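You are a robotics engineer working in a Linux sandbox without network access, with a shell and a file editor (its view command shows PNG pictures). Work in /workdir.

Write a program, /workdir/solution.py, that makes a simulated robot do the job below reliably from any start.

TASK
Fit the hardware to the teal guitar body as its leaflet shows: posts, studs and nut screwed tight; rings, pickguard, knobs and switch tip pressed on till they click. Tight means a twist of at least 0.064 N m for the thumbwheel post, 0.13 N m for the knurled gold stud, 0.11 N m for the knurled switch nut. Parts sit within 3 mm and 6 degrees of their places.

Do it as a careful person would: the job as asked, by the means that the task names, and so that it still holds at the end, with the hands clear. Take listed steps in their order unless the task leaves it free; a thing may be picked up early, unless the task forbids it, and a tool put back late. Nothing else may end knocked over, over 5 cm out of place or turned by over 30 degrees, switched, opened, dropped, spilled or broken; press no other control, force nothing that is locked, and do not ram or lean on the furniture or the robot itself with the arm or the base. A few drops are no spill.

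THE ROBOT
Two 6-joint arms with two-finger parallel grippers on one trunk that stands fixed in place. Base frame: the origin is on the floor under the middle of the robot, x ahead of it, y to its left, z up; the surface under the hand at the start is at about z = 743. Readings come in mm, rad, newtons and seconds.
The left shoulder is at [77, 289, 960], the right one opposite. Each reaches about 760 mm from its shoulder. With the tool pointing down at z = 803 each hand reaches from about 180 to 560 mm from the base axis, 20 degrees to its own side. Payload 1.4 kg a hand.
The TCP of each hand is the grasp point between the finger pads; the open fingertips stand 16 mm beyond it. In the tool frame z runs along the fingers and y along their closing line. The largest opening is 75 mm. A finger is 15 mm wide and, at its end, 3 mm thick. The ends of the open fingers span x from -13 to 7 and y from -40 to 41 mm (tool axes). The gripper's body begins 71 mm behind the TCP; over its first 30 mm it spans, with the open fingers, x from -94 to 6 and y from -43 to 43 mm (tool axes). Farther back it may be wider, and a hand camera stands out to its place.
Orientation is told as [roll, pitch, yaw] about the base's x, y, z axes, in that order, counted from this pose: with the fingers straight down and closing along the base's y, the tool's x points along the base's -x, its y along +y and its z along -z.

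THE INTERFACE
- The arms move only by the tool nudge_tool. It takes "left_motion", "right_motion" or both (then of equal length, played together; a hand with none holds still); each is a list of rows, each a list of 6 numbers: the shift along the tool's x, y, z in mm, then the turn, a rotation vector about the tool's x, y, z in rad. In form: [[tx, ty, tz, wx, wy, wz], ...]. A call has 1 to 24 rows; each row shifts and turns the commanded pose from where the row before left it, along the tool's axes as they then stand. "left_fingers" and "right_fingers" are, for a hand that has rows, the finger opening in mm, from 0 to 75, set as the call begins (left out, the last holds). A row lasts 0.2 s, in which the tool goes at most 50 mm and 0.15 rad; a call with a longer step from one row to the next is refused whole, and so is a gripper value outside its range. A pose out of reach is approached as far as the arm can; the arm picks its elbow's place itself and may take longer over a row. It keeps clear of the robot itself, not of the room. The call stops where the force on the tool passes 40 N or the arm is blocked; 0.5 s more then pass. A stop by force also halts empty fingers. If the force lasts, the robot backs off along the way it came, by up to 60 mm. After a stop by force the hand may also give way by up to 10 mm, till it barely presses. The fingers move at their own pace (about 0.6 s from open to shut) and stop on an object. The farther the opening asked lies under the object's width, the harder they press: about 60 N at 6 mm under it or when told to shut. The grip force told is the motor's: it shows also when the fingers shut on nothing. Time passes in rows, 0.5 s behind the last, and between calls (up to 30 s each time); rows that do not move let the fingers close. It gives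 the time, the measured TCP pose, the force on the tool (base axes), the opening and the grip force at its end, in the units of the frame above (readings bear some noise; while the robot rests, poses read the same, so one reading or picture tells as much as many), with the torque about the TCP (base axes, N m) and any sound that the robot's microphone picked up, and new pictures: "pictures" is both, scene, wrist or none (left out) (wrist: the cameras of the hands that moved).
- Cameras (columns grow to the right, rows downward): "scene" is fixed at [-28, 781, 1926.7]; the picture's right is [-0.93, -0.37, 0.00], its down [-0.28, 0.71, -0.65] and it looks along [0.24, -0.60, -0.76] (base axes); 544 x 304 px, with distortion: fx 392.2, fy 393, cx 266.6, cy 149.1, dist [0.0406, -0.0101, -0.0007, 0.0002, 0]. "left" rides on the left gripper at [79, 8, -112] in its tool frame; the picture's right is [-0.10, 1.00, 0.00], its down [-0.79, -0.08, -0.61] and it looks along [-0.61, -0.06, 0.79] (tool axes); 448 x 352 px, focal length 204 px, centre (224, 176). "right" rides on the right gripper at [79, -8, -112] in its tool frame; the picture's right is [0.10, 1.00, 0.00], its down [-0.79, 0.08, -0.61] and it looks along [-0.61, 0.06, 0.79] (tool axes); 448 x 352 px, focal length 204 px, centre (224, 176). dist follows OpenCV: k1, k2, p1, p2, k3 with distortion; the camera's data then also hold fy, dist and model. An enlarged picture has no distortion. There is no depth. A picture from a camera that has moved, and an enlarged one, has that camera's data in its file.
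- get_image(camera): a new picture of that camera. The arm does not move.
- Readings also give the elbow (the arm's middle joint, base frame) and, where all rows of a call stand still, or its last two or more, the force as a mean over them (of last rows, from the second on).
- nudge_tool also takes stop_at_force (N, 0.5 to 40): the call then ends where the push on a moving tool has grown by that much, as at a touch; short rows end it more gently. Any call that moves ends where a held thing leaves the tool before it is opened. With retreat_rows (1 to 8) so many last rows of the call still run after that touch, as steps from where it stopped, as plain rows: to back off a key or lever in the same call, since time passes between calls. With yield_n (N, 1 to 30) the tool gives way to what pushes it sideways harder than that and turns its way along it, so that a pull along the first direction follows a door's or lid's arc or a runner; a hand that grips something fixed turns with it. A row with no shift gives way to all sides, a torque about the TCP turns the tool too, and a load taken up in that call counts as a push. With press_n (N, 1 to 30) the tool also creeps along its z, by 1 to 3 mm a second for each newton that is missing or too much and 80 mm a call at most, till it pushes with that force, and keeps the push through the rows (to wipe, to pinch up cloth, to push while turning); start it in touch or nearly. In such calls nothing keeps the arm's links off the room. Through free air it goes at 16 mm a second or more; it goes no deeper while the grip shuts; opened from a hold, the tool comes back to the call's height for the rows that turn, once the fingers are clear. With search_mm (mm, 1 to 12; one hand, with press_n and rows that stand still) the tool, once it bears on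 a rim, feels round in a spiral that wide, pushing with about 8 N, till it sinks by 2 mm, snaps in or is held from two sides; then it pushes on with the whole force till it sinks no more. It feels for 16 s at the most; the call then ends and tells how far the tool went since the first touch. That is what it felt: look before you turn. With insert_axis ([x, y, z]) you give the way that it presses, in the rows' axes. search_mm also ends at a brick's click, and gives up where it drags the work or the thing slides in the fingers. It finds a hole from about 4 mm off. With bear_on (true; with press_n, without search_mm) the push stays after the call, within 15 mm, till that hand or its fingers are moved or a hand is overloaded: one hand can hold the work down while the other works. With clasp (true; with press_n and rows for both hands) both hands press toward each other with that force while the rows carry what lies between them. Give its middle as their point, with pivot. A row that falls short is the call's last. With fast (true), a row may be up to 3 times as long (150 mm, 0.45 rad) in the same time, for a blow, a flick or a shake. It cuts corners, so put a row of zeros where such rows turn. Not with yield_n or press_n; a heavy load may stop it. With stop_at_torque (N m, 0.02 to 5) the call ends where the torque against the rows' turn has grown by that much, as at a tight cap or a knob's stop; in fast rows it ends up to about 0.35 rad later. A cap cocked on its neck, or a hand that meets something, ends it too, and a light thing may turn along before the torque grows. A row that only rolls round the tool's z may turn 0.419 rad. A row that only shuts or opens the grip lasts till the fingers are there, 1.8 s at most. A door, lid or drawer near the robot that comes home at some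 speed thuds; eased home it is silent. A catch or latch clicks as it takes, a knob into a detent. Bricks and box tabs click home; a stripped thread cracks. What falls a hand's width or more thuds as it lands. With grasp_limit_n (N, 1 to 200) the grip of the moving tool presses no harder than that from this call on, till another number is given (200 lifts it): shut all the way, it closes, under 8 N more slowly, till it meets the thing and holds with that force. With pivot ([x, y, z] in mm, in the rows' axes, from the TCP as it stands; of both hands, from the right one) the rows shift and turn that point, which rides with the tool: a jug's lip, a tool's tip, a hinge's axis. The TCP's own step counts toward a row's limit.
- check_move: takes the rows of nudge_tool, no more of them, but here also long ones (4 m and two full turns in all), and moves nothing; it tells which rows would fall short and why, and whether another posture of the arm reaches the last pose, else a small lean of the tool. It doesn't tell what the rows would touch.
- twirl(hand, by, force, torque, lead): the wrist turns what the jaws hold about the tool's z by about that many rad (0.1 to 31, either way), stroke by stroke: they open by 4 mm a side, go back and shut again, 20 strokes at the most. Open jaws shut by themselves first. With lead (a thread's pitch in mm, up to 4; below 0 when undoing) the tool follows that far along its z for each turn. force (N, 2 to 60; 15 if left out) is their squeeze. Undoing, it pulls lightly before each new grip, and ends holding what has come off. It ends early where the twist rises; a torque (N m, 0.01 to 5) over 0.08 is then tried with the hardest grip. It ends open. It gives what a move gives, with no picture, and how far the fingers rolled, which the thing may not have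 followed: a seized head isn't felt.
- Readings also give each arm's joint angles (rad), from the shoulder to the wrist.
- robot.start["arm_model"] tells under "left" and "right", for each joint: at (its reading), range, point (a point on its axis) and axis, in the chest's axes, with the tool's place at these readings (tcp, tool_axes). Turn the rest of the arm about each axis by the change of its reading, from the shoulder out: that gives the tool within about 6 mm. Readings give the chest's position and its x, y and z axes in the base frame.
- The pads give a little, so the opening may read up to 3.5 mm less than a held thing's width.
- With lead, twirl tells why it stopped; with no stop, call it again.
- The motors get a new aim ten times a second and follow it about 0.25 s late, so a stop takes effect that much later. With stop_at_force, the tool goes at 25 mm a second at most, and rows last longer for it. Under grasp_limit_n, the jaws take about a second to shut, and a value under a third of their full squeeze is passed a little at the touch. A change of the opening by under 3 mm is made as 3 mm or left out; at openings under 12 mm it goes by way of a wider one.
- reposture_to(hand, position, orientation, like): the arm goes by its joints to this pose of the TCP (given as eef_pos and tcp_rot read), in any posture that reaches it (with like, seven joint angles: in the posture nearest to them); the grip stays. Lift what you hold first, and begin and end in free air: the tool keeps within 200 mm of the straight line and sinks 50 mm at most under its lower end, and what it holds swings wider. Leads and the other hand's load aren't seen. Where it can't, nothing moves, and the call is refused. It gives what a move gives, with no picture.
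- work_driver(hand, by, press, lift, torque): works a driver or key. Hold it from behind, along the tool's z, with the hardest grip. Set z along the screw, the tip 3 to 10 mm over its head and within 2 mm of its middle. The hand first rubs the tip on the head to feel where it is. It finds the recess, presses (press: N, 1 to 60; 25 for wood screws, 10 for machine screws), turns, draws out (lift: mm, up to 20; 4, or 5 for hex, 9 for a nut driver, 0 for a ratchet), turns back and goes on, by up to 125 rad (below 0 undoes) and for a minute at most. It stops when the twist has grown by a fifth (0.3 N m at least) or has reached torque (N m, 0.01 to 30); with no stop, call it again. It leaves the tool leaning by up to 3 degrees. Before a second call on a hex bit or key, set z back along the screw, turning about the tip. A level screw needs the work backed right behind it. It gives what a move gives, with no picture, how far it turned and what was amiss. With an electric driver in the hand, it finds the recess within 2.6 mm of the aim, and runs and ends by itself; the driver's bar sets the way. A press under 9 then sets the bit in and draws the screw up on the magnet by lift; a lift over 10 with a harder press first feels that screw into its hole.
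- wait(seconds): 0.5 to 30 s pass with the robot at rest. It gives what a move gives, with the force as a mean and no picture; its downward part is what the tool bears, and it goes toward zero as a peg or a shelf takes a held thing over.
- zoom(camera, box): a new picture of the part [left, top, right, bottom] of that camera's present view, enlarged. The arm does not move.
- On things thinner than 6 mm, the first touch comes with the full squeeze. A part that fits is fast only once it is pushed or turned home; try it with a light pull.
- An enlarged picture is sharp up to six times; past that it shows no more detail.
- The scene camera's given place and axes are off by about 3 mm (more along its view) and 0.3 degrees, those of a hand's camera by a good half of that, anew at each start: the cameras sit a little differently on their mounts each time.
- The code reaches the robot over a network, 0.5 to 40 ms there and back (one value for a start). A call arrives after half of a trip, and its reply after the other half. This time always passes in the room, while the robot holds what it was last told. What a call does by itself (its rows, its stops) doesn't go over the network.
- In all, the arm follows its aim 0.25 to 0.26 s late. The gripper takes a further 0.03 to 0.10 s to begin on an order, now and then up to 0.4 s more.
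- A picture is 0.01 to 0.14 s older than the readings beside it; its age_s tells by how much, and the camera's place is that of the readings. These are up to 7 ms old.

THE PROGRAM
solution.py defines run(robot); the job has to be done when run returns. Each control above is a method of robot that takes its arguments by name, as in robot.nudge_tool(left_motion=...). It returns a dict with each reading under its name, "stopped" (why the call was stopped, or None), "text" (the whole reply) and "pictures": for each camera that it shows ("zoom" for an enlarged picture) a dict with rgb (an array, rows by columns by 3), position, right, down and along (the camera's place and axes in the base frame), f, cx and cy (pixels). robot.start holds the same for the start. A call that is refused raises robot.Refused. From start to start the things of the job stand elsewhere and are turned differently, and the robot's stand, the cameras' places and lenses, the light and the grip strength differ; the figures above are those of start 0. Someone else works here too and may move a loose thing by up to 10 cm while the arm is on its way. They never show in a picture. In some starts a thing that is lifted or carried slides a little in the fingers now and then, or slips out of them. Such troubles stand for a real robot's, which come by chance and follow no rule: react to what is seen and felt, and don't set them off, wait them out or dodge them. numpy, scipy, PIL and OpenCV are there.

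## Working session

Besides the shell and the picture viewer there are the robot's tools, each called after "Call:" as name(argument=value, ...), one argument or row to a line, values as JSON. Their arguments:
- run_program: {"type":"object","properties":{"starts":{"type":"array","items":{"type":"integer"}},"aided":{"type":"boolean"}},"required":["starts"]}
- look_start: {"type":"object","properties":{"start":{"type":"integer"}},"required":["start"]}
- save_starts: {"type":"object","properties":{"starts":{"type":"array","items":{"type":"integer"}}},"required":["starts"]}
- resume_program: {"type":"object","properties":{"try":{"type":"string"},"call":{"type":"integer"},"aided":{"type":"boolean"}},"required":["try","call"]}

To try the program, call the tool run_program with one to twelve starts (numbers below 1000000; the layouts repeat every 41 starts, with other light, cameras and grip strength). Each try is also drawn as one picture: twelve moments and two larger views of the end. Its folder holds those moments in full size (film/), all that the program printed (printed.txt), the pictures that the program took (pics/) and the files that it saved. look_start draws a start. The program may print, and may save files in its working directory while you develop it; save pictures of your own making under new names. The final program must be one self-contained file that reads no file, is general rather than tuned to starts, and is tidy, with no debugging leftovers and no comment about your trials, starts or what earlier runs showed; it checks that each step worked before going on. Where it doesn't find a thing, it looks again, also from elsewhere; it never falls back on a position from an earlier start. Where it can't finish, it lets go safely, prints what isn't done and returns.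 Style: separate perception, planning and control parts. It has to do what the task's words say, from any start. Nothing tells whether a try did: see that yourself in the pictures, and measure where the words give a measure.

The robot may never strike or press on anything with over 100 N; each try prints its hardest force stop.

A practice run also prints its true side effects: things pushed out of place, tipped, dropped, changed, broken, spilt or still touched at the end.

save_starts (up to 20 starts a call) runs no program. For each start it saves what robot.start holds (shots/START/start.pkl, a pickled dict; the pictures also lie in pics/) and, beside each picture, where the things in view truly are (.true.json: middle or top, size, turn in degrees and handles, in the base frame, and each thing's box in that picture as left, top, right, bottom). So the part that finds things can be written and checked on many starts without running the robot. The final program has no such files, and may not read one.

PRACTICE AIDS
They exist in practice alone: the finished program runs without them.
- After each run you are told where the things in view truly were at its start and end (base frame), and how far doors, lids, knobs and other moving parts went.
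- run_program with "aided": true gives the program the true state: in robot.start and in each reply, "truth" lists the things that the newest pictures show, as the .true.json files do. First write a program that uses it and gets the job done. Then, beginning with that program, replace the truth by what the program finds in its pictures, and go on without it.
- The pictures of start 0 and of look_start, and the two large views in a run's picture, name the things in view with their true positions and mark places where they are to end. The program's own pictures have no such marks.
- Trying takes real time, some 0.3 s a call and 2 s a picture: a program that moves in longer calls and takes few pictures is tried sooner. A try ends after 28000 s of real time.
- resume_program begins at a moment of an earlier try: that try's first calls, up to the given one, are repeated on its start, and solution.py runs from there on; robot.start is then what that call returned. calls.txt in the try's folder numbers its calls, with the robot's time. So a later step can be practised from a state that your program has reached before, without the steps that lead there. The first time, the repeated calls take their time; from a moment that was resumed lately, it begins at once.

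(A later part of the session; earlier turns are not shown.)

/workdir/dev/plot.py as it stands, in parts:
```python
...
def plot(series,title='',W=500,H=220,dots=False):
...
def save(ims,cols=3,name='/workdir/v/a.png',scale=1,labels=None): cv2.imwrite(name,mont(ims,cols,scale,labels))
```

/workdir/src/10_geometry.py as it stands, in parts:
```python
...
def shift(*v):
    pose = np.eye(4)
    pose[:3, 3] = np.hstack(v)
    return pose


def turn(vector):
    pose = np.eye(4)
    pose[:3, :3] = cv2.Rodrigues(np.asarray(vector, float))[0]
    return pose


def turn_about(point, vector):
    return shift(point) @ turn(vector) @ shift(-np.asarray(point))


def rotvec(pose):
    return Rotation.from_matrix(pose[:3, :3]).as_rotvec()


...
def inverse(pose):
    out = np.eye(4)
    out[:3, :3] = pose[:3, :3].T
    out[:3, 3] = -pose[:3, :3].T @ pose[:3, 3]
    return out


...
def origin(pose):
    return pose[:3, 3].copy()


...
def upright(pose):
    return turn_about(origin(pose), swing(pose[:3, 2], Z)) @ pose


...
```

```bash
cd /workdir && cat dev/lib.py dev/base.py dev/plot.py solution.py mont.py
```

```text
import glob,sys,os
for _f in sorted(glob.glob(os.environ.get('SRC','/workdir/src')+'/*.py')):
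    exec(compile(open(_f).read(),_f,'exec'),globals())
import pickle,time,json
np.set_printoptions(precision=2,suppress=True,linewidth=200)
cv2.setNumThreads(1)
def topic(p):
    c=np.eye(4);c[:3,:3]=Rotation.from_matrix(np.stack([p['right'],p['down'],p['along']],1)).as_matrix();c[:3,3]=p['position']
    return Picture(p['rgb'],p['f'],(p['cx'],p['cy']),c)
def draw(pic,items,screens=(),k=1,crop=None,flip=True):
    im=cv2.resize(pic.rgb[...,::-1],None,fx=k,fy=k,interpolation=cv2.INTER_CUBIC)
    U=[]
    for n,(sh,pose) in enumerate(items):
        P,T,S=sh.outline_from(pose,pic.eye,screens,pic.shows)
        if not len(P): continue
        a=pic.project(P-T*S[:,None]*.25)*k-.5;b=pic.project(P+T*S[:,None]*.25)*k-.5;U.append(a)
        for u,v in zip(a,b): cv2.line(im,tuple(map(int,u*16)),tuple(map(int,v*16)),[(0,0,255),(255,0,255),(255,0,0)][n%3],1,cv2.LINE_AA,4)
    if crop and U:
        c=(U[0].min(0)+U[0].max(0))/2;im=cv2.getRectSubPix(im,crop,(float(int(c[0])),float(int(c[1]))))
    return np.ascontiguousarray(im[::-1,::-1] if flip else im)
import numpy as np, cv2, time, pickle
from scipy.spatial.transform import Rotation as Rot
np.set_printoptions(precision=2,suppress=True,linewidth=200)
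R0=np.diag([-1.,1.,-1.])
def rpy(r,p,y): return Rot.from_euler('xyz',[r,p,y]).as_matrix()@R0
def to_rpy(R): return Rot.from_matrix(R@R0).as_euler('xyz')
def rv(R): return Rot.from_matrix(R).as_rotvec()
def rm(v): return Rot.from_rotvec(v).as_matrix()
class Arm:
    def __init__(s,robot,side):
        s.robot=robot; s.side=side; s.take(robot.start); s.cp=s.p.copy(); s.cR=s.R.copy()
    def take(s,r):
        k=s.side
        if k+'_eef_pos' not in r: return r
        s.p=np.array(r[k+'_eef_pos'],float); s.R=rpy(*r[k+'_tcp_rot']); s.q=np.array(r[k+'_joint angles'])
        s.F=np.array(r[k+'_contact_force']); s.M=np.array(r[k+'_moment']); s.open=r[k+'_opening']; s.r=r; s.t=r['t']
        return r
    def rows_to(s,p,R,step=40,ang=0.13,p0=None,R0_=None):
        p0=s.cp if p0 is None else p0; Ra=s.cR if R0_ is None else R0_
        w=rv(Ra.T@R); d=np.array(p)-p0
        n=int(max(1,np.ceil(np.linalg.norm(d)/step),np.ceil(np.linalg.norm(w)/ang)))
        rows=[]
        for i in range(n):
            Ri=Ra@rm(w*i/n); rows.append([*map(float,Ri.T@d/n),*map(float,w/n)])
        return rows
    def nudge(s,rows,fingers=None,**kw):
        a={s.side+'_motion':rows}
        if fingers is not None: a[s.side+'_fingers']=fingers
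        r=s.take(s.robot.nudge_tool(**a,**kw))
        for x in rows:
            s.cp=s.cp+s.cR@np.array(x[:3],float); s.cR=s.cR@rm(x[3:])
        return r
    def go(s,p,R=None,step=40,fingers=None,**kw):
        R=s.cR if R is None else R
        rows=s.rows_to(p,R,step)
        for i in range(0,len(rows),24):
            r=s.nudge(rows[i:i+24],fingers,**kw)
            if r['stopped']: print('STOP',r['stopped']); break
        return r
SHOTS=[]
def shot(robot,arm,box=None,name=None):
    cam=arm if isinstance(arm,str) else arm.side
    r=robot.zoom(camera=cam,box=[float(b) for b in box]) if box is not None else robot.get_image(camera=cam)
    p=r['pictures']['zoom' if box is not None else cam]
    p=dict(p); p['name']=name; p['cam']=cam; p['truth']=r.get('truth')
    if not isinstance(arm,str): p.update(p=arm.p.copy(),R=arm.R.copy(),q=arm.q.copy(),cp=arm.cp.copy(),cR=arm.cR.copy(),open=arm.open)
    SHOTS.append(p)
    if name: cv2.imwrite(name+'.png',p['rgb'][...,::-1])
    return p
def dump(): pickle.dump(SHOTS,open('shots.pkl','wb'))
def proj(p,X):
    d=np.array(X,float)-p['position']; z=d@p['along']
    return np.stack([p['cx']+p['f']*(d@p['right'])/z,p['cy']+p.get('fy',p['f'])*(d@p['down'])/z],-1)
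def zbox(c,k,W=448,H=352):
    w=W/k/2;h=H/k/2
    x=min(max(c[0],w),W-w);y=min(max(c[1],h),H-h)
    return [x-w,y-h,x+w,y+h]
class Kin:
    def __init__(s,start,side):
        m=start['arm_model'][side]; J=[0,1,3,4,5,6]
        C=np.array(start['chest position'])
        s.at=np.array(m['at'])[J]; s.rng=np.array(m['range'])[J]
        s.pt=np.array(m['point'])[J]+C; ax=np.array(m['axis'])[J]; s.ax=ax/np.linalg.norm(ax,axis=1)[:,None]
        s.tcp=np.array(m['tcp'])+C; s.R=Rot.from_matrix(np.array(m['tool_axes']).T).as_matrix()
    def fk(s,q,full=False):
        R=np.eye(3);t=np.zeros(3);P=[];A=[]
        Rs=Rot.from_rotvec(s.ax*(np.asarray(q)-s.at)[:,None]).as_matrix()
        for i in range(6):
            P.append(R@s.pt[i]+t);A.append(R@s.ax[i])
            t=t+R@(s.pt[i]-Rs[i]@s.pt[i]);R=R@Rs[i]
        p=R@s.tcp+t
        if full:
            P=np.array(P);A=np.array(A)
            return p,R@s.R,np.vstack([np.cross(A,p-P).T,A.T]),P,A
        return p,R@s.R
    def ik(s,p,R,q=None):
        q=np.array(s.at if q is None else q,float)
        for i in range(60):
            p1,R1,J,_,_=s.fk(q,True)
            e=np.r_[(p-p1)/200,rv(R@R1.T)];J[:3]/=200
            if np.linalg.norm(e)<1e-6: return q
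            d=np.linalg.solve(J.T@J+1e-4*np.eye(6),J.T@e)
            q=np.clip(q+d*min(1,.4/np.abs(d).max()),s.rng[:,0],s.rng[:,1])
        return None
def q6(q): return np.array(q)[[0,1,3,4,5,6]]
LOG=[]
_take=Arm.take
_nudge=Arm.nudge
def nudge(s,rows,fingers=None,**kw):
    r=_nudge(s,rows,fingers,**kw)
    LOG.append(dict(side=s.side,t=s.t,p=s.p,R=s.R,q=s.q,F=s.F,M=s.M,cp=s.cp,cR=s.cR,rows=rows,open=s.open,stopped=r['stopped'],tag=getattr(s,'tag',None)))
    return r
Arm.nudge=nudge
def dump():
    pickle.dump(SHOTS,open('shots.pkl','wb')); pickle.dump(LOG,open('log.pkl','wb'))
def tiles(robot,a,k,ys,xs,name):
    for y in ys:
        for x in xs:
            shot(robot,a,zbox((x,y),k))['name']=name
def stitch(S):
    f=S[0]['f']
    x0=min(-p['cx']*f/p['f'] for p in S);y0=min(-p['cy']*f/p['f'] for p in S)
    x1=max((p['rgb'].shape[1]-p['cx'])*f/p['f'] for p in S);y1=max((p['rgb'].shape[0]-p['cy'])*f/p['f'] for p in S)
    W,H=int(x1-x0),int(y1-y0);M=np.zeros((H,W,3),np.uint8)
    for p in S:
        s=f/p['f'];A=np.array([[s,0,-x0-s*p['cx']],[0,s,-y0-s*p['cy']]])
        cv2.warpAffine(p['rgb'],A,(W,H),M,flags=cv2.INTER_CUBIC,borderMode=cv2.BORDER_TRANSPARENT)
    q=dict(S[0]);q.update(rgb=M,cx=-x0,cy=-y0);return q
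import numpy as np,cv2,sys
sys.path.insert(0,'/workdir')
from mont import mont
COL=[(200,0,0),(0,0,220),(0,150,0),(0,150,200),(180,0,180),(120,120,0),(0,0,0)]
def plot(series,title='',W=500,H=220,dots=False):
    im=np.full((H,W,3),255,np.uint8)
    S=[(np.arange(len(s)),np.array(s,float)) if not isinstance(s,tuple) else (np.array(s[0],float),np.array(s[1],float)) for s in series]
    x0=min(np.nanmin(s[0]) for s in S);x1=max(np.nanmax(s[0]) for s in S)+1e-9;y0=min(np.nanmin(s[1]) for s in S);y1=max(np.nanmax(s[1]) for s in S)+1e-9
    X=lambda x:(45+(x-x0)/(x1-x0)*(W-55)); Y=lambda y:(H-18-(y-y0)/(y1-y0)*(H-36))
    for v in np.linspace(y0,y1,5):
        cv2.line(im,(45,int(Y(v))),(W,int(Y(v))),(225,225,225));cv2.putText(im,'%.4g'%v,(0,int(Y(v))+3),0,.33,(0,0,0))
    for v in np.linspace(x0,x1,5): cv2.putText(im,'%.4g'%v,(int(X(v))-22,H-4),0,.33,(0,0,0))
    for k,(x,y) in enumerate(S):
        m=np.isfinite(y);P=np.stack([X(x[m]),Y(y[m])],1).astype(np.int32)
        if dots:
            for p in P: cv2.circle(im,tuple(map(int,p)),2,COL[k%7],-1)
        else: cv2.polylines(im,[P],False,COL[k%7],1,cv2.LINE_AA)
    cv2.putText(im,title,(60,12),0,.4,(0,0,0))
    return im
def save(ims,cols=3,name='/workdir/v/a.png',scale=1,labels=None): cv2.imwrite(name,mont(ims,cols,scale,labels))
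import sys; sys.path.insert(0,'/workdir/dev')
from base import *
def run(robot):
    out=open('notes.txt','w'); T0=time.time()
    def say(*a): print(*a,file=out,flush=True)
    say('begin',T0)
    rng=np.random.default_rng(1)
    g=np.array([t['centre'] for t in robot.start['truth'] if 'guard' in t['name']][0])+[-115,306,30]
    pickle.dump((robot.start,g),open('start.pkl','wb'))
    a=Arm(robot,'right'); l=Arm(robot,'left')
    a.k=Kin(robot.start,'right'); l.k=Kin(robot.start,'left')
    def safe(arm,p,R):
        p=np.array(p,float)
        q=arm.k.ik(p,R)
        if q is None or q[2]<.4 or q[3]>1.4 or abs(q[5])>1.9: return False
        if arm.k.fk(q,True)[3][:,1].min()<-470: return False
        c=robot.check_move(**{arm.side+'_motion':arm.rows_to(p,R,40,.2)})
        if 'short' in c['text']: return False
        r=arm.go(p,R); return True
    def snap(arm,name):
        for b in ([0,0,224,176],[224,0,448,176]): shot(robot,arm,b)['name']=name
    safe(l,[330,350,950],rpy(0,0,0)); safe(a,[330,-320,950],rpy(0,0,0))
    for arm,sy in ((a,-300),(l,300)):
        n=0
        while n<26:
            p=g+[rng.uniform(-100,110),rng.uniform(-150,200),rng.uniform(60,170)]
            yaw=rng.uniform(-2,2); pit=rng.uniform(-.7,.3)
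            look=p[:2]+np.array([np.cos(yaw),np.sin(yaw)])*(-pit*150)
            if np.linalg.norm(look-g[:2]-[0,40])>140: continue
            if safe(arm,p,rpy(rng.uniform(-.3,.3),pit,yaw)): snap(arm,'pose'); n+=1
        safe(arm,g+[0,0 if arm is a else 130,80],rpy(0,0,.4 if arm is a else -.8))
        q0=arm.k.ik(arm.cp,arm.cR)
        if arm is a:
          for j in range(6):
            for d in [40,30,20,10,0,-10,-20,-40,-30,-20,-10,0,10,20,0]:
                arm.go(*arm.k.fk(q0+np.eye(6)[j]*d*1e-3)); snap(arm,'j%d'%j)
        else:
            band=np.array([5,16,11,7,8,10])*1e-3
            for i in range(14):
                q=q0+rng.normal(size=6)*.008; rows=[];p,R=arm.cp,arm.cR
                for m in ([1.5,-1.4,1.2,-1.05,.9,-.75,.6,-.45,0] if i%2 else [1.3,1.3,-1.15,-1.15,1,1,-.85,-.85,.7,.7,-.55,-.55,0]):
                    p1,R1=arm.k.fk(q+m*band*[1,1,-1,1,1,1]); rows+=arm.rows_to(p1,R1,p0=p,R0_=R); p,R=p1,R1
                arm.nudge(rows); snap(arm,'dither%d'%(i%2))
        safe(arm,[330,sy,950],rpy(0,0,0))
    say('end',time.time())
    dump()
import sys,cv2,numpy as np
def mont(ims,cols,scale=1,labels=None):
    h=max(i.shape[0] for i in ims); w=max(i.shape[1] for i in ims)
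    rows=(len(ims)+cols-1)//cols
    M=np.zeros((rows*h,cols*w,3),np.uint8)
    for k,i in enumerate(ims):
        if i.ndim==2: i=np.dstack([i]*3)
        M[(k//cols)*h:(k//cols)*h+i.shape[0],(k%cols)*w:(k%cols)*w+i.shape[1]]=i
    if scale!=1: M=cv2.resize(M,None,fx=scale,fy=scale,interpolation=cv2.INTER_CUBIC if scale>1 else cv2.INTER_AREA)
    if labels:
        for k,l in enumerate(labels):
            o=(int((k%cols)*w*scale)+3,int((k//cols)*h*scale)+12)
            cv2.putText(M,str(l),o,0,0.4,(0,0,0),3);cv2.putText(M,str(l),o,0,0.4,(0,255,255),1)
    return M
if __name__=='__main__':
    out,cols,scale=sys.argv[1],int(sys.argv[2]),float(sys.argv[3])
    fs=sys.argv[4:]
    cv2.imwrite(out,mont([cv2.imread(f) for f in fs],cols,scale,[f.split('/')[-1][:-4] for f in fs]))
```

View /workdir/start0/pics/000_scene.png

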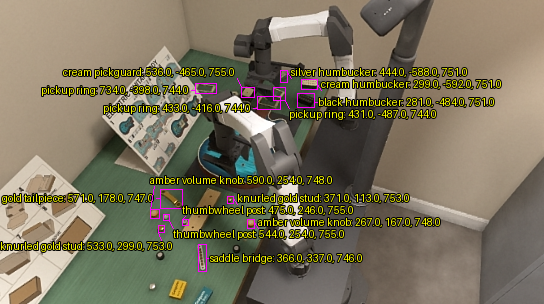

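```bash
cd /workdir && cat dev/d3.py dev/d4.py dev/d5.py; python -c "
import pickle
s=pickle.load(open('shots/1/start.pkl','rb'))
print({k:v for k,v in s.items() if k not in('pictures','text')})
"; cat shots/1/pics/*scene*.true.json | head -c 1500; ls -la runs/009_start2 runs/009_start2/film; df -h /workdir
```

```text
from dims import *; from plot import save
def tool(p):
    T=np.eye(4);T[:3,:3]=p['R'];T[:3,3]=p['p'];return T
out=pickle.load(open('V9.pkl','rb'));G=pickle.load(open('G8.pkl','rb'));G7=pickle.load(open('G7.pkl','rb'));C7=pickle.load(open('C7.pkl','rb'))
body=body_shape()
V=[v[:3] for v in out[4] if v[3]['name']=='pose' and v[4].support>.6][::2]
g0=shift(368.4,-129,785)@turn(-Z*np.pi/2)
for i in range(8):
    p=G7['g%d'%i];pic=topic(p);T=np.eye(4);T[:3,:3],T[:3,3]=C7[i];scr=hand_solids(tool(p),75)
    s=fit(body,pic.camera@inverse(T)@g0,[pic],scr,(30,.1),(12,6,3));V.append([[pic],s.pose,scr])
close=[]
for n in 'switch0 switch1 switch2 pin0 pin1 pot0 pot1 pot2 bush0 bush1 bush2'.split():
    f=topic(G['F'+n]);scr=hand_solids(tool(G[n]),75);F=EdgeField(f,.3)
    C=sorted((F.slide(body,shift(0,0,dz)@g0@turn(Z*y),scr,30) for y in (-.06,) for dz in (-10,0,10)),key=lambda r:-r[0])
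    s=max((fit(body,c[1],[f],scr,(30,.1),(12,6,3)) for c in C),key=lambda s:s.support);print(n,round(s.support,2),end=' ')
    close.append([[topic(G[n]),f],s.pose,scr])
src=open('../src/20_models.py').read();src=src[src.index('POST_HOLES'):src.index('def post_shape')]
import lib
rim=np.array(BODY_RIM,float);nrm=unit(np.gradient(rim,axis=0))@[[0,-1],[1,0]];lib._rim=rim;lib._n=nrm
src=src[:src.index('BODY_RIM')]+'BODY_RIM=_rim+_n*np.array([%s])[:,None]\n'%','.join('0.000%02d1'%i for i in range(len(rim)))+src[src.index('def body_rim'):]
src=src.replace('56, 0','56.0, 0').replace('41)','41.0)').replace('(66.6, -70.7)','(66.6, -70.6)')
x,b,new=tune(src,'body_shape()',V+close,iters=(8,6,4,3,3),fixed=('1.5',))
print({k:v for k,v in x.items() if not k.startswith('0.000')})
d=np.array([v for k,v in x.items() if k.startswith('0.000')]);print([tuple(r) for r in (rim+nrm*d[:,None]).round(1).tolist()])
sh=b();save([draw(v[0][0],[(sh,v[1])],v[2])[110:490,60:-60] for v in close[:11] if v is not close[1]],5)
from dims import *; from plot import *; from base import Kin,q6
out=pickle.load(open('V9.pkl','rb'));body=body_shape();D={}
for st,V in out.items():
    start,g=pickle.load(open(f'../runs/009_start{st}/start.pkl','rb'))
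    for side in ('left','right'):
        k=Kin(start,side)
        def fk(q):
            T=np.eye(4);T[:3,3],T[:3,:3]=k.fk(q);return T
        W=[v for v in V if v[3]['cam']==side and v[4].support>.55]
        Ms=np.array([inverse(fk(q6(v[3]['q'])))@v[0][0].camera for v in W]);M=Ms.mean(0);M[:3,:3]=Rotation.from_matrix(M[:3,:3]).as_matrix()
        M0=inverse(fk(k.at))@topic(start['pictures'][side]).camera
        R=[]
        for v in W:
            s=fit(body,v[1],v[0],v[2],(30,.1),(5,3));T=v[0][0].camera@inverse(M);q=k.ik(origin(T),T[:3,:3],q6(v[3]['q']))
            if q is None: continue
            R.append(dict(name=v[3]['name'],q=q,qr=q6(v[3]['q']),cg=inverse(v[0][0].camera)@s.pose,sp=s.spread,qc=k.ik(v[3]['cp'],v[3]['cR'],q),cp=v[3]['cp'],cR=v[3]['cR'],ep=v[3]['p']-origin(T)))
        print(st,side,origin(M),origin(M0),rotvec(inverse(M)@M0)*1e3,'q noise',np.std([r['q']-r['qr'] for r in R],0)*1e3,'eef',np.std([r['ep'] for r in R],0),'spread',np.median([r['sp'] for r in R],0)*[1,1,1,1e3,1e3,1e3])
        D[st,side]=(start,M,R)
pickle.dump(D,open('D9.pkl','wb'))
from lib import *; from plot import *; from base import Kin,q6
D=pickle.load(open('D9.pkl','rb'));ims=[]
for key,(start,M,R) in D.items():
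    k=Kin(start,key[1])
    def fk(q):
        T=np.eye(4);T[:3,3],T[:3,:3]=k.fk(q);return T
    def grav(q):
        p,Rr,J,P,A=k.fk(q,True)
        coms=[(P[1]+P[2])/2,(P[2]+P[3])/2,(P[3]+P[4])/2,P[5],P[5]+Rr[:,2]*40];m=[1.3,.95,.46,.36,.7]
        return np.array([sum(A[j]@np.cross(c-P[j],[0,0,-9.81*mm])/1e3 for i,(c,mm) in enumerate(zip(coms,m)) if i+1>=j) for j in range(6)])
    for r in R: r['g']=grav(r['q'])
    Pp=[r for r in R if r['name']=='pose'];G0=upright(fk(Pp[0]['q'])@M@Pp[0]['cg'])
    def res(x,RR):
        G=shift(x[:3])@G0@turn(Z*x[3]);Mm=shift(x[10:13])@turn(x[13:16])@M;o=[]
        for r in RR:
            T=fk(r['q']+x[4:10]+np.r_[0,x[16:21]]*r['g']);Tt=G@inverse(r['cg'])@inverse(Mm)
            o.append(np.r_[origin(Tt)-origin(T),200*rotvec(Tt@inverse(T))])
        return np.array(o)
    for name,sg in (('off',[1e-5,1e-6,.05]),('off+rot',[.05,1e-6,.05]),('off+sag',[.003,.02,.05]),('all',[.05,.02,.05])):
        sig=np.r_[50,50,50,1,[sg[2]]*6,[1.5]*3,[sg[0]]*3,[sg[1]]*5]
        r=least_squares(lambda x:np.r_[res(x*sig,Pp).ravel(),x*.3],np.zeros(21),loss='soft_l1',f_scale=1);x=r.x*sig
        print(key,name,res(x,Pp).std(0),'G',origin(G0)+x[:3],'off',x[4:10]*1e3,'m',x[10:13],x[13:16]*1e3,'sag',x[16:]*1e3)
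    E=res(x,R);dq=np.array([np.linalg.solve(k.fk(r['q'],True)[2],e/[1,1,1,200,200,200]) for r,e in zip(R,E)])*1e3
    if key==(4,'right') or key==(2,'right'):
        for j in range(6):
            I=[i for i,r in enumerate(R) if r['name'][0]=='j']
            ims.append(plot([dq[I,j]-dq[I,j].mean(),[(R[i]['q'][j]-R[I[-1]]['qc'][j])*100 for i in I]],'%s J%d true-read, q/10'%(key,j),H=170))
    for d in ('dither0','dither1'):
        e=np.array([r['q']-r['qc'] for r in R if r['name']==d and r['qc'] is not None])*1e3
        if len(e): print(d,e.mean(0),e.std(0))
save(ims)
{'stopped': None, 't': 0.0, 'left_eef_pos': [267.8, 452.2, 971.4], 'left_tcp_rot': [0.007, 0.016, 0.0], 'left_contact_force': [0.1, -0.7, -0.3], 'left_moment': [0.04, 0.01, -0.02], 'left_opening': 75.0, 'left_finger_force': 0.2, 'left_joint angles': [-0.536, 0.094, 0.0, 1.765, 1.293, 1.585, -0.536], 'left_elbow': [98.1, 322.9, 1222.9], 'right_eef_pos': [299.0, -146.5, 973.3], 'right_tcp_rot': [0.009, 0.004, 0.003], 'right_contact_force': [-0.3, 0.2, 0.4], 'right_moment': [0.02, -0.01, 0.02], 'right_opening': 75.0, 'right_finger_force': 0.0, 'right_joint angles': [0.492, 0.19, 0.0, 1.644, 1.307, 1.562, 0.49], 'right_elbow': [122.0, -267.0, 1219.0], 'chest position': [-0.1, -0.3, 960.1], 'chest axes': [[1.0, 0.0, 0.0], [0.0, 1.0, 0.0], [0.0, 0.0, 1.0]], 'arm_model': {'left': {'at': [-0.53634, 0.09372, 0.0, 1.76418, 1.29364, 1.58389, -0.53617], 'range': [[-2.58309, 3.01942], [-1.53589, 2.05949], [0.0, 0.0], [0.03491, 3.05433], [-1.53589, 1.53589], [0.03491, 3.10669], [-2.05949, 2.05949]], 'point': [[60.0, 300.0, -40.9], [77.2, 310.2, 0.0], [77.2, 310.2, 0.0], [98.4, 322.8, 262.8], [315.0, 451.6, 251.0], [348.3, 471.4, 176.6], [313.8, 451.4, 141.7]], 'axis': [[0.0, 0.0, -1.0], [-0.5109, 0.8596, 0.0], [0.0, 0.0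, 0.0], [-0.5109, 0.8596, 0.0], [-0.5109, 0.8596, 0.0], [0.8596, 0.5109, -0.0101], [0.0154, -0.0061, 0.9999]], 'slides': [False, False, False, False, False, False, False], 'tcp': [267.8, 452.2, 11.4], 'tool_axes': [[-0.9999, -0.0002, 0.0154], [-0.0001, 1.0, 0.0061], [-0.0154, 0.0061, -0.9999]]}, 'right': {'at': [0.49288, 0.19007, 0.0, 1.6441, 1.3069, 1.56224, 0.49009], 'range': [[-2.58309, 3.01942], [-1.53589, 2.05949], [0.0, 0.0], [0.03491, 3.05433], [-1.53589, 1.53589], [0.03491, 3.10669], [-2.05949, 2.05949]], 'point': [[60.0, -300.0, -40.9], [77.6, -290.5, 0.0], [77.6, -290.5, 0.0], [121.5, -266.9, 259.2], [343.7, -147.6, 253.4], [378.5, -128.9, 179.4], [343.6, -147.3, 144.1]], 'axis': [[0.0, 0.0, 1.0], [-0.4731, 0.881, 0.0], [0.0, 0.0, 0.0], [-0.4731, 0.881, 0.0], [-0.4731, 0.881, 0.0], [-0.881, -0.4731, -0.0005], [-0.0036, 0.0079, -1.0]], 'slides': [False, False, False, False, False, False, False], 'tcp': [299.1, -146.4, 13.3], 'tool_axes': [[-1.0, -0.0029, 0.0036], [-0.0028, 1.0, 0.0079], [-0.0036, 0.0079, -1.0]]}}}
{"time_s": 0.0, "things": [{"name": "cream humbucker", "centre": [285.0, -396.0, 751.0], "size": [37.0, 69.0, 23.0], "yaw": -24.0, "tilt": 0, "foot_top_z": [740.0, 763.0]}, {"name": "silver humbucker", "centre": [222.0, -523.0, 751.0], "size": [37.0, 69.0, 23.0], "yaw": -93.0, "tilt": 0, "foot_top_z": [740.0, 763.0], "box": [427, 187, 443, 196]}, {"name": "saddle bridge", "centre": [438.0, 449.0, 746.0], "size": [14.0, 88.0, 12.0], "yaw": -37.0, "tilt": 0, "foot_top_z": [740.0, 752.0], "box": [100, 155, 125, 172]}, {"name": "gold tailpiece", "centre": [509.0, 235.0, 747.0], "size": [22.0, 104.0, 14.0], "yaw": -4.0, "tilt": 0, "foot_top_z": [740.0, 754.0], "box": [164, 130, 197, 139]}, {"name": "round switch plate", "centre": [331.0, -552.0, 741.0], "size":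 [34.0, 34.0, 3.0], "yaw": 112.0, "tilt": 0, "foot_top_z": [740.0, 743.0], "box": [430, 159, 442, 169]}, {"name": "thumbwheel post", "centre": [645.0, 172.0, 755.0], "size": [17.0, 17.0, 30.0], "yaw": 111.0, "tilt": 0, "foot_top_z": [740.0, 770.0], "box": [194, 90, 200, 95]}, {"name": "thumbwheel post", "centre": [574.0, 321.0, 755.0], "size": [17.0, 17.0, 30.0], "yaw": -165.0, "tilt": 0, "foot_top_z": [740.0, 770.0], "box": [149, 114, 155, 121]}, {"name": "knurled gold stud", "centre": [556.0, 190.0, 753.0], "size": [19.0, 19.0, 26.0], "yaw": 143.0, "tilt": 0, "foot_top_z": [740.0, 766.0], "box": [190, 114, 196, 121]}, {"name": "knurled gold stud", "centre": [200.0, 314.0, 753.0], "size": [19.0, 19.0, 26.0], "yaw": -143.0, runs/009_start2:
total 147976
drwxr-xr-x  4 agent agent      4096 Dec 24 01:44 .
drwxr-xr-x 11 agent agent      4096 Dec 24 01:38 ..
-rw-r--r--  1 agent agent     24747 Jan  1  1970 calls.txt
drwxr-xr-x  2 agent agent      4096 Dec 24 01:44 film
-rw-r--r--  1 agent agent   1269473 Jan  1  1970 film.png
-rw-r--r--  1 agent agent    135458 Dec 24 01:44 log.pkl
-rw-r--r--  1 agent agent        47 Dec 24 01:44 notes.txt
drwxr-xr-x  2 agent agent     20480 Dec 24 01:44 pics
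-rw-r--r--  1 agent agent       199 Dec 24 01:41 printed.txt
-rw-r--r--  1 agent agent 148591539 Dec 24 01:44 shots.pkl
-rw-r--r--  1 agent agent      2328 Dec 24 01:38 solution.py
-rw-r--r--  1 agent agent   1449226 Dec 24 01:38 start.pkl

runs/009_start2/film:
total 2504
drwxr-xr-x 2 agent agent   4096 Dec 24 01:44 .
drwxr-xr-x 4 agent agent   4096 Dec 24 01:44 ..
-rw-r--r-- 1 agent agent 227674 Jan  1  1970 00_0s.png
-rw-r--r-- 1 agent agent 210846 Jan  1  1970 01_21s.png
-rw-r--r-- 1 agent agent 208724 Jan  1  1970 02_49s.png
-rw-r--r-- 1 agent agent 210154 Jan  1  1970 03_68s.png
-rw-r--r-- 1 agent agent 208849 Jan  1  1970 04_89s.png
-rw-r--r-- 1 agent agent 208882 Jan  1  1970 05_104s.png
-rw-r--r-- 1 agent agent 208826 Jan  1  1970 06_129s.png
-rw-r--r-- 1 agent agent 208460 Jan  1  1970 07_150s.png
-rw-r--r-- 1 agent agent 205720 Jan  1  1970 08_188s.png
-rw-r--r-- 1 agent agent 207317 Jan  1  1970 09_221s.png
-rw-r--r-- 1 agent agent 207091 Jan  1  1970 10_272s.png
-rw-r--r-- 1 agent agent 226429 Jan  1  1970 11_310s.png
Filesystem      Size  Used Avail Use% Mounted on
/dev/vda        252G  2.6G   79G   4% /
```

```bash
cd /workdir/dev && cat > d6.py <<'E'
from lib import *; from plot import *; from base import Kin,q6
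D=pickle.load(open('D9.pkl','rb'))
for key,(start,M,R) in D.items():
    k=Kin(start,key[1])
    def fk(q,geo=None):
        T=np.eye(4)
        for i in range(6):
            if geo is not None: T=T@shift(geo[i,:3])@turn_about(k.pt[i],geo[i,3:])
            T=T@turn_about(k.pt[i],k.ax[i]*(q[i]-k.at[i]))
        H=np.eye(4);H[:3,3]=k.tcp;H[:3,:3]=k.R
        return T@H
    def grav(q):
        p,Rr,J,P,A=k.fk(q,True)
        coms=[(P[1]+P[2])/2,(P[2]+P[3])/2,(P[3]+P[4])/2,P[5],P[5]+Rr[:,2]*40];m=[1.3,.95,.46,.36,.7]
        return np.array([sum(A[j]@np.cross(c-P[j],[0,0,-9.81*mm])/1e3 for i,(c,mm) in enumerate(zip(coms,m)) if i+1>=j) for j in range(6)])
    for r in R: r['g']=grav(r['q'])
    Pp=[r for r in R if r['name']=='pose' and r['qc'] is not None];G0=upright(fk(Pp[0]['q'])@M@Pp[0]['cg'])
    def res(x,RR,qq):
        G=shift(x[:3])@G0@turn(Z*x[3])@turn([x[33],x[34],0]);Mm=shift(x[10:13])@M@turn(x[13:16]);o=[]
        for r in RR:
            q=r[qq]
            T=fk(q+x[4:10]+np.r_[0,x[16:21]]*r['g']+x[21:27]*np.sign(r['qc']-q)+x[27:33]*np.tanh(r['g']/.05)+x[36:42]*(q-k.at));cg=r['cg'].copy();cg[:3,3]*=1+x[35];Tt=G@inverse(cg)@inverse(Mm)
            o.append(np.r_[origin(Tt)-origin(T),200*rotvec(Tt@inverse(T))])
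        return np.array(o)
    print(key,len(Pp))
    for name,qq in (('','q'),('','qr'),('s','q'),('b','q'),('g','q'),('t','q'),('r','q'),('sbg','q'),('sbgtr','q')):
        o=lambda c:1 if c in name else 1e-5
        sig=np.r_[50,50,50,1,[.05]*6,[1.5]*3,[.004]*3,[.01*o('s')]*5,[.005*o('b')]*6,[.005*o('g')]*6,[.02*o('t')]*2,.01*o('t'),[.02*o('r')]*6]
        r=least_squares(lambda x:np.r_[res(x*sig,Pp,qq).ravel(),x*.3],np.zeros(42),loss='soft_l1',f_scale=1,max_nfev=12);x=r.x*sig
        print('  ',name,qq,res(x,Pp,qq).std(0),*(['\n sag',x[16:21]*1e3,'b',x[21:27]*1e3,'g',x[27:33]*1e3,'t',x[33:36]*1e3,'r',x[36:]*1e3] if len(name)>3 else []))
E
python d6.py
cat > d7.py <<'E'
from lib import *; from plot import *; from base import Kin,q6
ims=[]
for st in (2,4):
  L=pickle.load(open(f'../runs/009_start{st}/log.pkl','rb'));start,g=pickle.load(open(f'../runs/009_start{st}/start.pkl','rb'))
  for side in ('right','left'):
    k=Kin(start,side);E=[];T=[];G=[]
    for l in L:
        if l['side']!=side: continue
        q=q6(l['q']);qc=k.ik(l['cp'],l['cR'],q)
        if qc is None: continue
        p,Rr,J,P,A=k.fk(q,True);E.append(qc-q);T.append(J[:3].T@l['F']/1e3+J[3:].T@l['M'])
        coms=[(P[1]+P[2])/2,(P[2]+P[3])/2,(P[3]+P[4])/2,P[5],P[5]+Rr[:,2]*40];m=[1.3,.95,.46,.36,.7]
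        G.append([sum(A[j]@np.cross(c-P[j],[0,0,-9.81*mm])/1e3 for i,(c,mm) in enumerate(zip(coms,m)) if i+1>=j) for j in range(6)])
    E=np.array(E);T=np.array(T);G=np.array(G)
    print(st,side,'kp',np.array([np.polyfit(E[:,j],T[:,j],1)[0] for j in range(6)]),'band',np.median(abs(E[:27]),0)*1e3,np.median(abs(E[28:]),0)*1e3)
    if side=='right':ims+=[plot([(G[:27,j],E[:27,j]*1e3),(G[27:,j],E[27:,j]*1e3)],'%d J%d lag vs gravity'%(st,j),H=170,dots=True) for j in range(6)]
save(ims)
E
python d7.py
```

```text
(2, 'left') 13
    q [1.63 1.26 2.27 2.02 2.19 1.5 ]
    qr [1.83 1.22 2.32 1.97 2.17 1.37]
   s q [1.67 1.24 2.41 1.98 2.27 1.5 ]
   b q [1.33 1.36 2.26 1.96 1.88 1.14]
   g q [1.62 1.28 2.26 2.   2.19 1.5 ]
   t q [1.35 1.19 1.92 2.01 1.85 1.49]
   r q [1.62 1.14 2.28 1.97 2.08 1.51]
   sbg q [1.33 1.26 2.28 1.96 1.99 1.14]
   sbgtr q [1.31 1.08 1.77 1.96 1.87 1.18] 
 sag [-0.37  2.14  1.69  0.41 -0.  ] b [-2.82 -2.2  -0.63  1.25 -0.34  0.01] g [-0.    0.03  0.03  0.37  0.02 -0.  ] t [-13.98 -13.59  -2.12] r [-0.51 -2.38 -7.34 -0.39 -3.14 -0.1 ]
(2, 'right') 25
    q [1.05 1.84 1.56 2.09 0.81 1.19]
    qr [0.99 1.68 1.58 2.09 0.8  1.14]
   s q [1.28 1.78 1.59 2.12 0.85 1.2 ]
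   b q [0.81 1.25 1.38 2.07 0.89 1.08]
   g q [1.05 1.74 1.52 2.01 0.72 1.18]
   t q [0.85 1.45 1.52 1.96 0.79 1.02]
   r q [0.96 1.39 1.39 2.06 0.79 0.95]
   sbg q [1.   1.11 1.39 1.99 0.87 1.04]
   sbgtr q [1.03 1.19 1.43 1.72 0.86 0.79] 
 sag [ 0.6   2.2   3.5   1.13 -0.  ] b [-3.75  0.21  0.74  0.02  0.02 -0.62] g [-0.   -0.02 -0.06  2.07  2.1   0.  ] t [-18.72   3.63  -3.87] r [-3.1   3.14  1.1  -7.79 -7.61 -0.43]
(4, 'left') 26
    q [1.75 1.45 1.25 1.4  1.25 0.66]
    qr [1.94 1.54 1.3  1.43 1.32 0.64]
   s q [1.63 1.24 1.27 1.2  0.91 0.75]
   b q [1.74 1.45 1.24 1.39 1.25 0.65]
   g q [1.75 1.45 1.25 1.4  1.25 0.66]
   t q [1.75 1.44 1.1  1.39 1.24 0.64]
   r q [1.7  1.4  1.27 1.35 1.27 0.68]
   sbg q [1.42 1.11 1.25 1.09 0.77 0.73]
   sbgtr q [1.73 1.41 1.16 1.34 1.24 0.65] 
 sag [-0.3  -0.46  0.01 -0.02  0.  ] b [-0.06 -0.06  0.06 -0.07 -0.01 -0.01] g [ 0.   -0.02 -0.02 -0.05 -0.02  0.  ] t [-3.46 -1.91 -0.03] r [ 0.87  0.21  0.39 -0.35  0.13 -1.66]
(4, 'right') 26
    q [1.76 1.91 1.32 2.31 1.66 1.16]
    qr [1.75 1.9  1.4  2.26 1.68 1.2 ]
   s q [1.69 1.63 1.16 2.3  1.73 1.17]
   b q [1.45 1.62 1.29 2.31 1.66 0.99]
   g q [1.75 1.86 1.28 2.24 1.73 1.15]
   t q [1.59 1.71 1.45 2.21 1.67 0.97]
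   r q [1.53 1.57 1.2  2.29 1.65 1.03]
   sbg q [1.35 1.48 1.23 2.23 1.73 1.02]
   sbgtr q [1.33 1.58 1.37 2.02 1.61 0.77] 
 sag [-1.08  1.03 -3.35  0.25  0.  ] b [-2.89 -1.1   0.06 -0.69 -1.64 -0.25] g [ 0.    0.21 -0.16  1.87 -1.43  0.  ] t [-26.56  -4.04   5.53] r [ -0.97  17.68   1.43 -12.63  -5.84  -0.78]
2 right kp [-16.53   3.91 -40.76   0.07  -0.73  -2.73] band [5.67 8.78 6.15 5.55 7.54 6.63] [2.36 5.56 1.52 1.54 2.17 4.4 ]
2 left kp [-24.68   7.65 -16.09  30.43   2.51  -8.86] band [ 4.37 18.05 17.15 11.19  6.66  6.79] [nan nan nan nan nan nan]
4 right kp [-27.41   6.78 -24.38  -4.02   0.97  -0.43] band [ 4.16 12.62 10.42  6.02  6.66  5.55] [ 1.51  6.77 14.29  6.02  2.18  1.42]
4 left kp [-16.72   7.97 -23.88  24.66  -2.06  -1.58] band [ 3.14 15.53 10.18  9.18  7.35  9.54] [1.83 4.28 1.62 3.9  1.67 3.66]
numpy/_core/fromnumeric.py:3860: RuntimeWarning: Mean of empty slice.
  return _methods._mean(a, axis=axis, dtype=dtype,
numpy/_core/_methods.py:136: RuntimeWarning: invalid value encountered in divide
  ret = um.true_divide(
```

View /workdir/v/a.png

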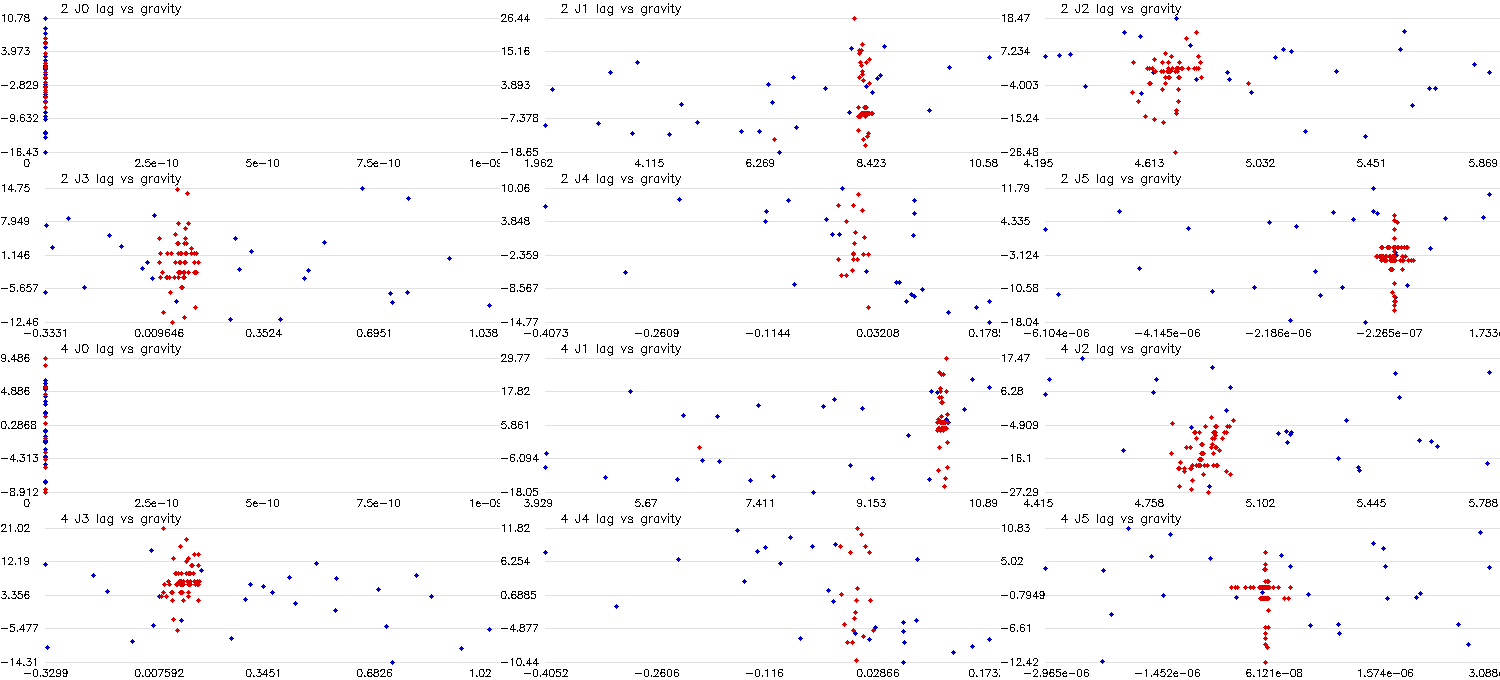

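```bash
cd /workdir/dev && cat > d8.py <<'E'
from lib import *; from plot import *
G=pickle.load(open('G8.pkl','rb'));print(list(G))
ims=[]
for st in range(20):
    s=pickle.load(open(f'../shots/{st}/start.pkl','rb'));o=[]
    for c in ('left','right'):
        im=cv2.GaussianBlur(s['pictures'][c]['rgb'].astype(np.float32),(0,0),1.2);L=np.log(im+8);u=L[...,0]-L[...,1];v=L[...,2]-L[...,1]
        g=(u<-.1)&(v<-.05)&(u>-.8)&(im[...,1]>40);t=(u<-.5)&(v>-.1)&(im[...,1]>40)
        o+=[np.median(im[g],0).round() if g.sum()>500 else '-',np.median(im[t],0).round() if t.sum()>500 else '-']
        if c=='right' and st<12: ims.append(np.ascontiguousarray(s['pictures'][c]['rgb'][::-1,::-1,::-1]))
    print(st,*o,s['chest position'],s['left_eef_pos'][2])
save(ims,4,scale=.8)
E
python d8.py
```

```text
['Fcream1', 'cream1', 'Fcream2', 'cream2', 'Fsilver1', 'silver1', 'Fblack1', 'black1', 'Fplate1', 'plate1', 'Fplate2', 'plate2', 'Fring1', 'ring1', 'Fring2', 'ring2', 'Fguard0', 'guard0', 'Fguard1', 'guard1', 'Fguard2', 'guard2', 'Fswitch0', 'switch0', 'Fswitch1', 'switch1', 'Fswitch2', 'switch2', 'Fpin0', 'pin0', 'Fpin1', 'pin1', 'Fpot0', 'pot0', 'Fpot1', 'pot1', 'Fpot2', 'pot2', 'Fbush0', 'bush0', 'Fbush1', 'bush1', 'Fbush2', 'bush2', 'Fbridge0', 'bridge0', 'Fbridge1', 'bridge1', 'Fbridge2', 'bridge2', 'Ftail0', 'tail0', 'Ftail1', 'tail1', 'Ftail2', 'tail2', 'Fpost0', 'post0', 'Fpost1', 'post1', 'Fpost2', 'post2', 'Fstud0', 'stud0', 'Fstud1', 'stud1', 'Fstud2', 'stud2', 'Famber0', 'amber0', 'Famber1', 'amber1', 'Famber2', 'amber2', 'Fnut0', 'nut0', 'Fnut1', 'nut1', 'Fnut2', 'nut2', 'Ftip0', 'tip0', 'Ftip1', 'tip1', 'Fblock0', 'block0', 'Fblock1', 'block1', 'Fblock2', 'block2', 'fin75', 'fin40', 'fin20', 'fin0', 'Fside0_0', 'side0_0', 'Fside0_15', 'side0_15', 'Fside30_15', 'side30_15',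 'Fside75_15', 'side75_15', 'Fside75_6', 'side75_6']
0 [120. 145. 113.] [ 63. 158. 165.] [106. 128.  99.] [ 63. 161. 170.] [0.0, -0.0, 959.8] 974.4
1 [123. 148. 117.] [ 83. 194. 204.] [112. 141. 111.] [ 76. 192. 206.] [-0.1, -0.3, 960.1] 971.4
2 [120. 140. 109.] [ 73. 151. 159.] [110. 133. 104.] [ 66. 167. 177.] [0.0, 0.3, 960.0] 971.6
3 [119. 139. 107.] [ 57. 139. 145.] [113. 138. 111.] [ 64. 157. 170.] [0.0, -0.1, 960.1] 973.6
4 [ 99. 126. 101.] [ 59. 130. 143.] [119. 145. 117.] [ 61. 161. 175.] [0.0, -0.0, 960.0] 971.1
5 [111. 142. 112.] [ 71. 183. 190.] [117. 142. 108.] [ 79. 201. 207.] [-0.1, 0.0, 959.9] 971.8
6 [ 93. 114.  90.] [ 48. 122. 132.] [100. 127. 101.] [ 54. 141. 154.] [0.1, -0.1, 959.9] 975.8
7 [127. 158. 123.] [ 78. 172. 181.] [121. 149. 116.] [ 69. 158. 167.] [0.0, -0.1, 959.8] 969.3
8 [105. 121.  91.] [ 62. 137. 141.] [113. 135. 105.] [ 65. 160. 169.] [-0.1, 0.0, 959.9] 971.4
9 [ 93. 116.  90.] [ 55. 125. 133.] [113. 135. 104.] [ 66. 151. 157.] [-0.1, -0.2, 959.9] 972.5
10 [ 97. 117.  91.] [ 59. 123. 131.] [ 89. 110.  85.] [ 64. 164. 174.] [0.1, -0.0, 959.9] 970.9
11 [ 99. 123.  98.] [ 54. 148. 158.] [102. 125.  97.] [ 60. 158. 168.] [-0.0, 0.0, 959.9] 974.9
12 [130. 159. 128.] [ 59. 145. 156.] [ 95. 118.  93.] [ 51. 131. 142.] [0.1, -0.1, 960.2] 974.3
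13 [146. 175. 141.] [ 80. 202. 216.] [108. 134. 109.] [ 70. 177. 194.] [0.1, -0.0, 959.8] 973.6
14 [105. 128.  97.] [ 66. 157. 161.] [100. 128. 101.] [ 60. 145. 158.] [-0.1, -0.1, 959.9] 971.8
15 [136. 163. 129.] [ 69. 167. 175.] [116. 146. 121.] [ 70. 174. 191.] [-0.1, 0.1, 960.0] 1021.0
16 [116. 139. 107.] [ 57. 135. 141.] [ 96. 117.  90.] [ 60. 150. 158.] [0.1, -0.0, 959.8] 973.8
17 [ 88. 114.  92.] [ 53. 128. 141.] [ 99. 124.  97.] [ 57. 138. 148.] [0.1, -0.0, 960.2] 969.9
18 [ 94. 121. 104.] [ 53. 142. 164.] [104. 136. 116.] [ 55. 155. 177.] [-0.1, -0.0, 959.9] 1008.8
19 [113. 138. 107.] [ 56. 117. 125.] [117. 142. 110.] [ 65. 164. 169.] [0.0, -0.1, 960.0] 971.7
```

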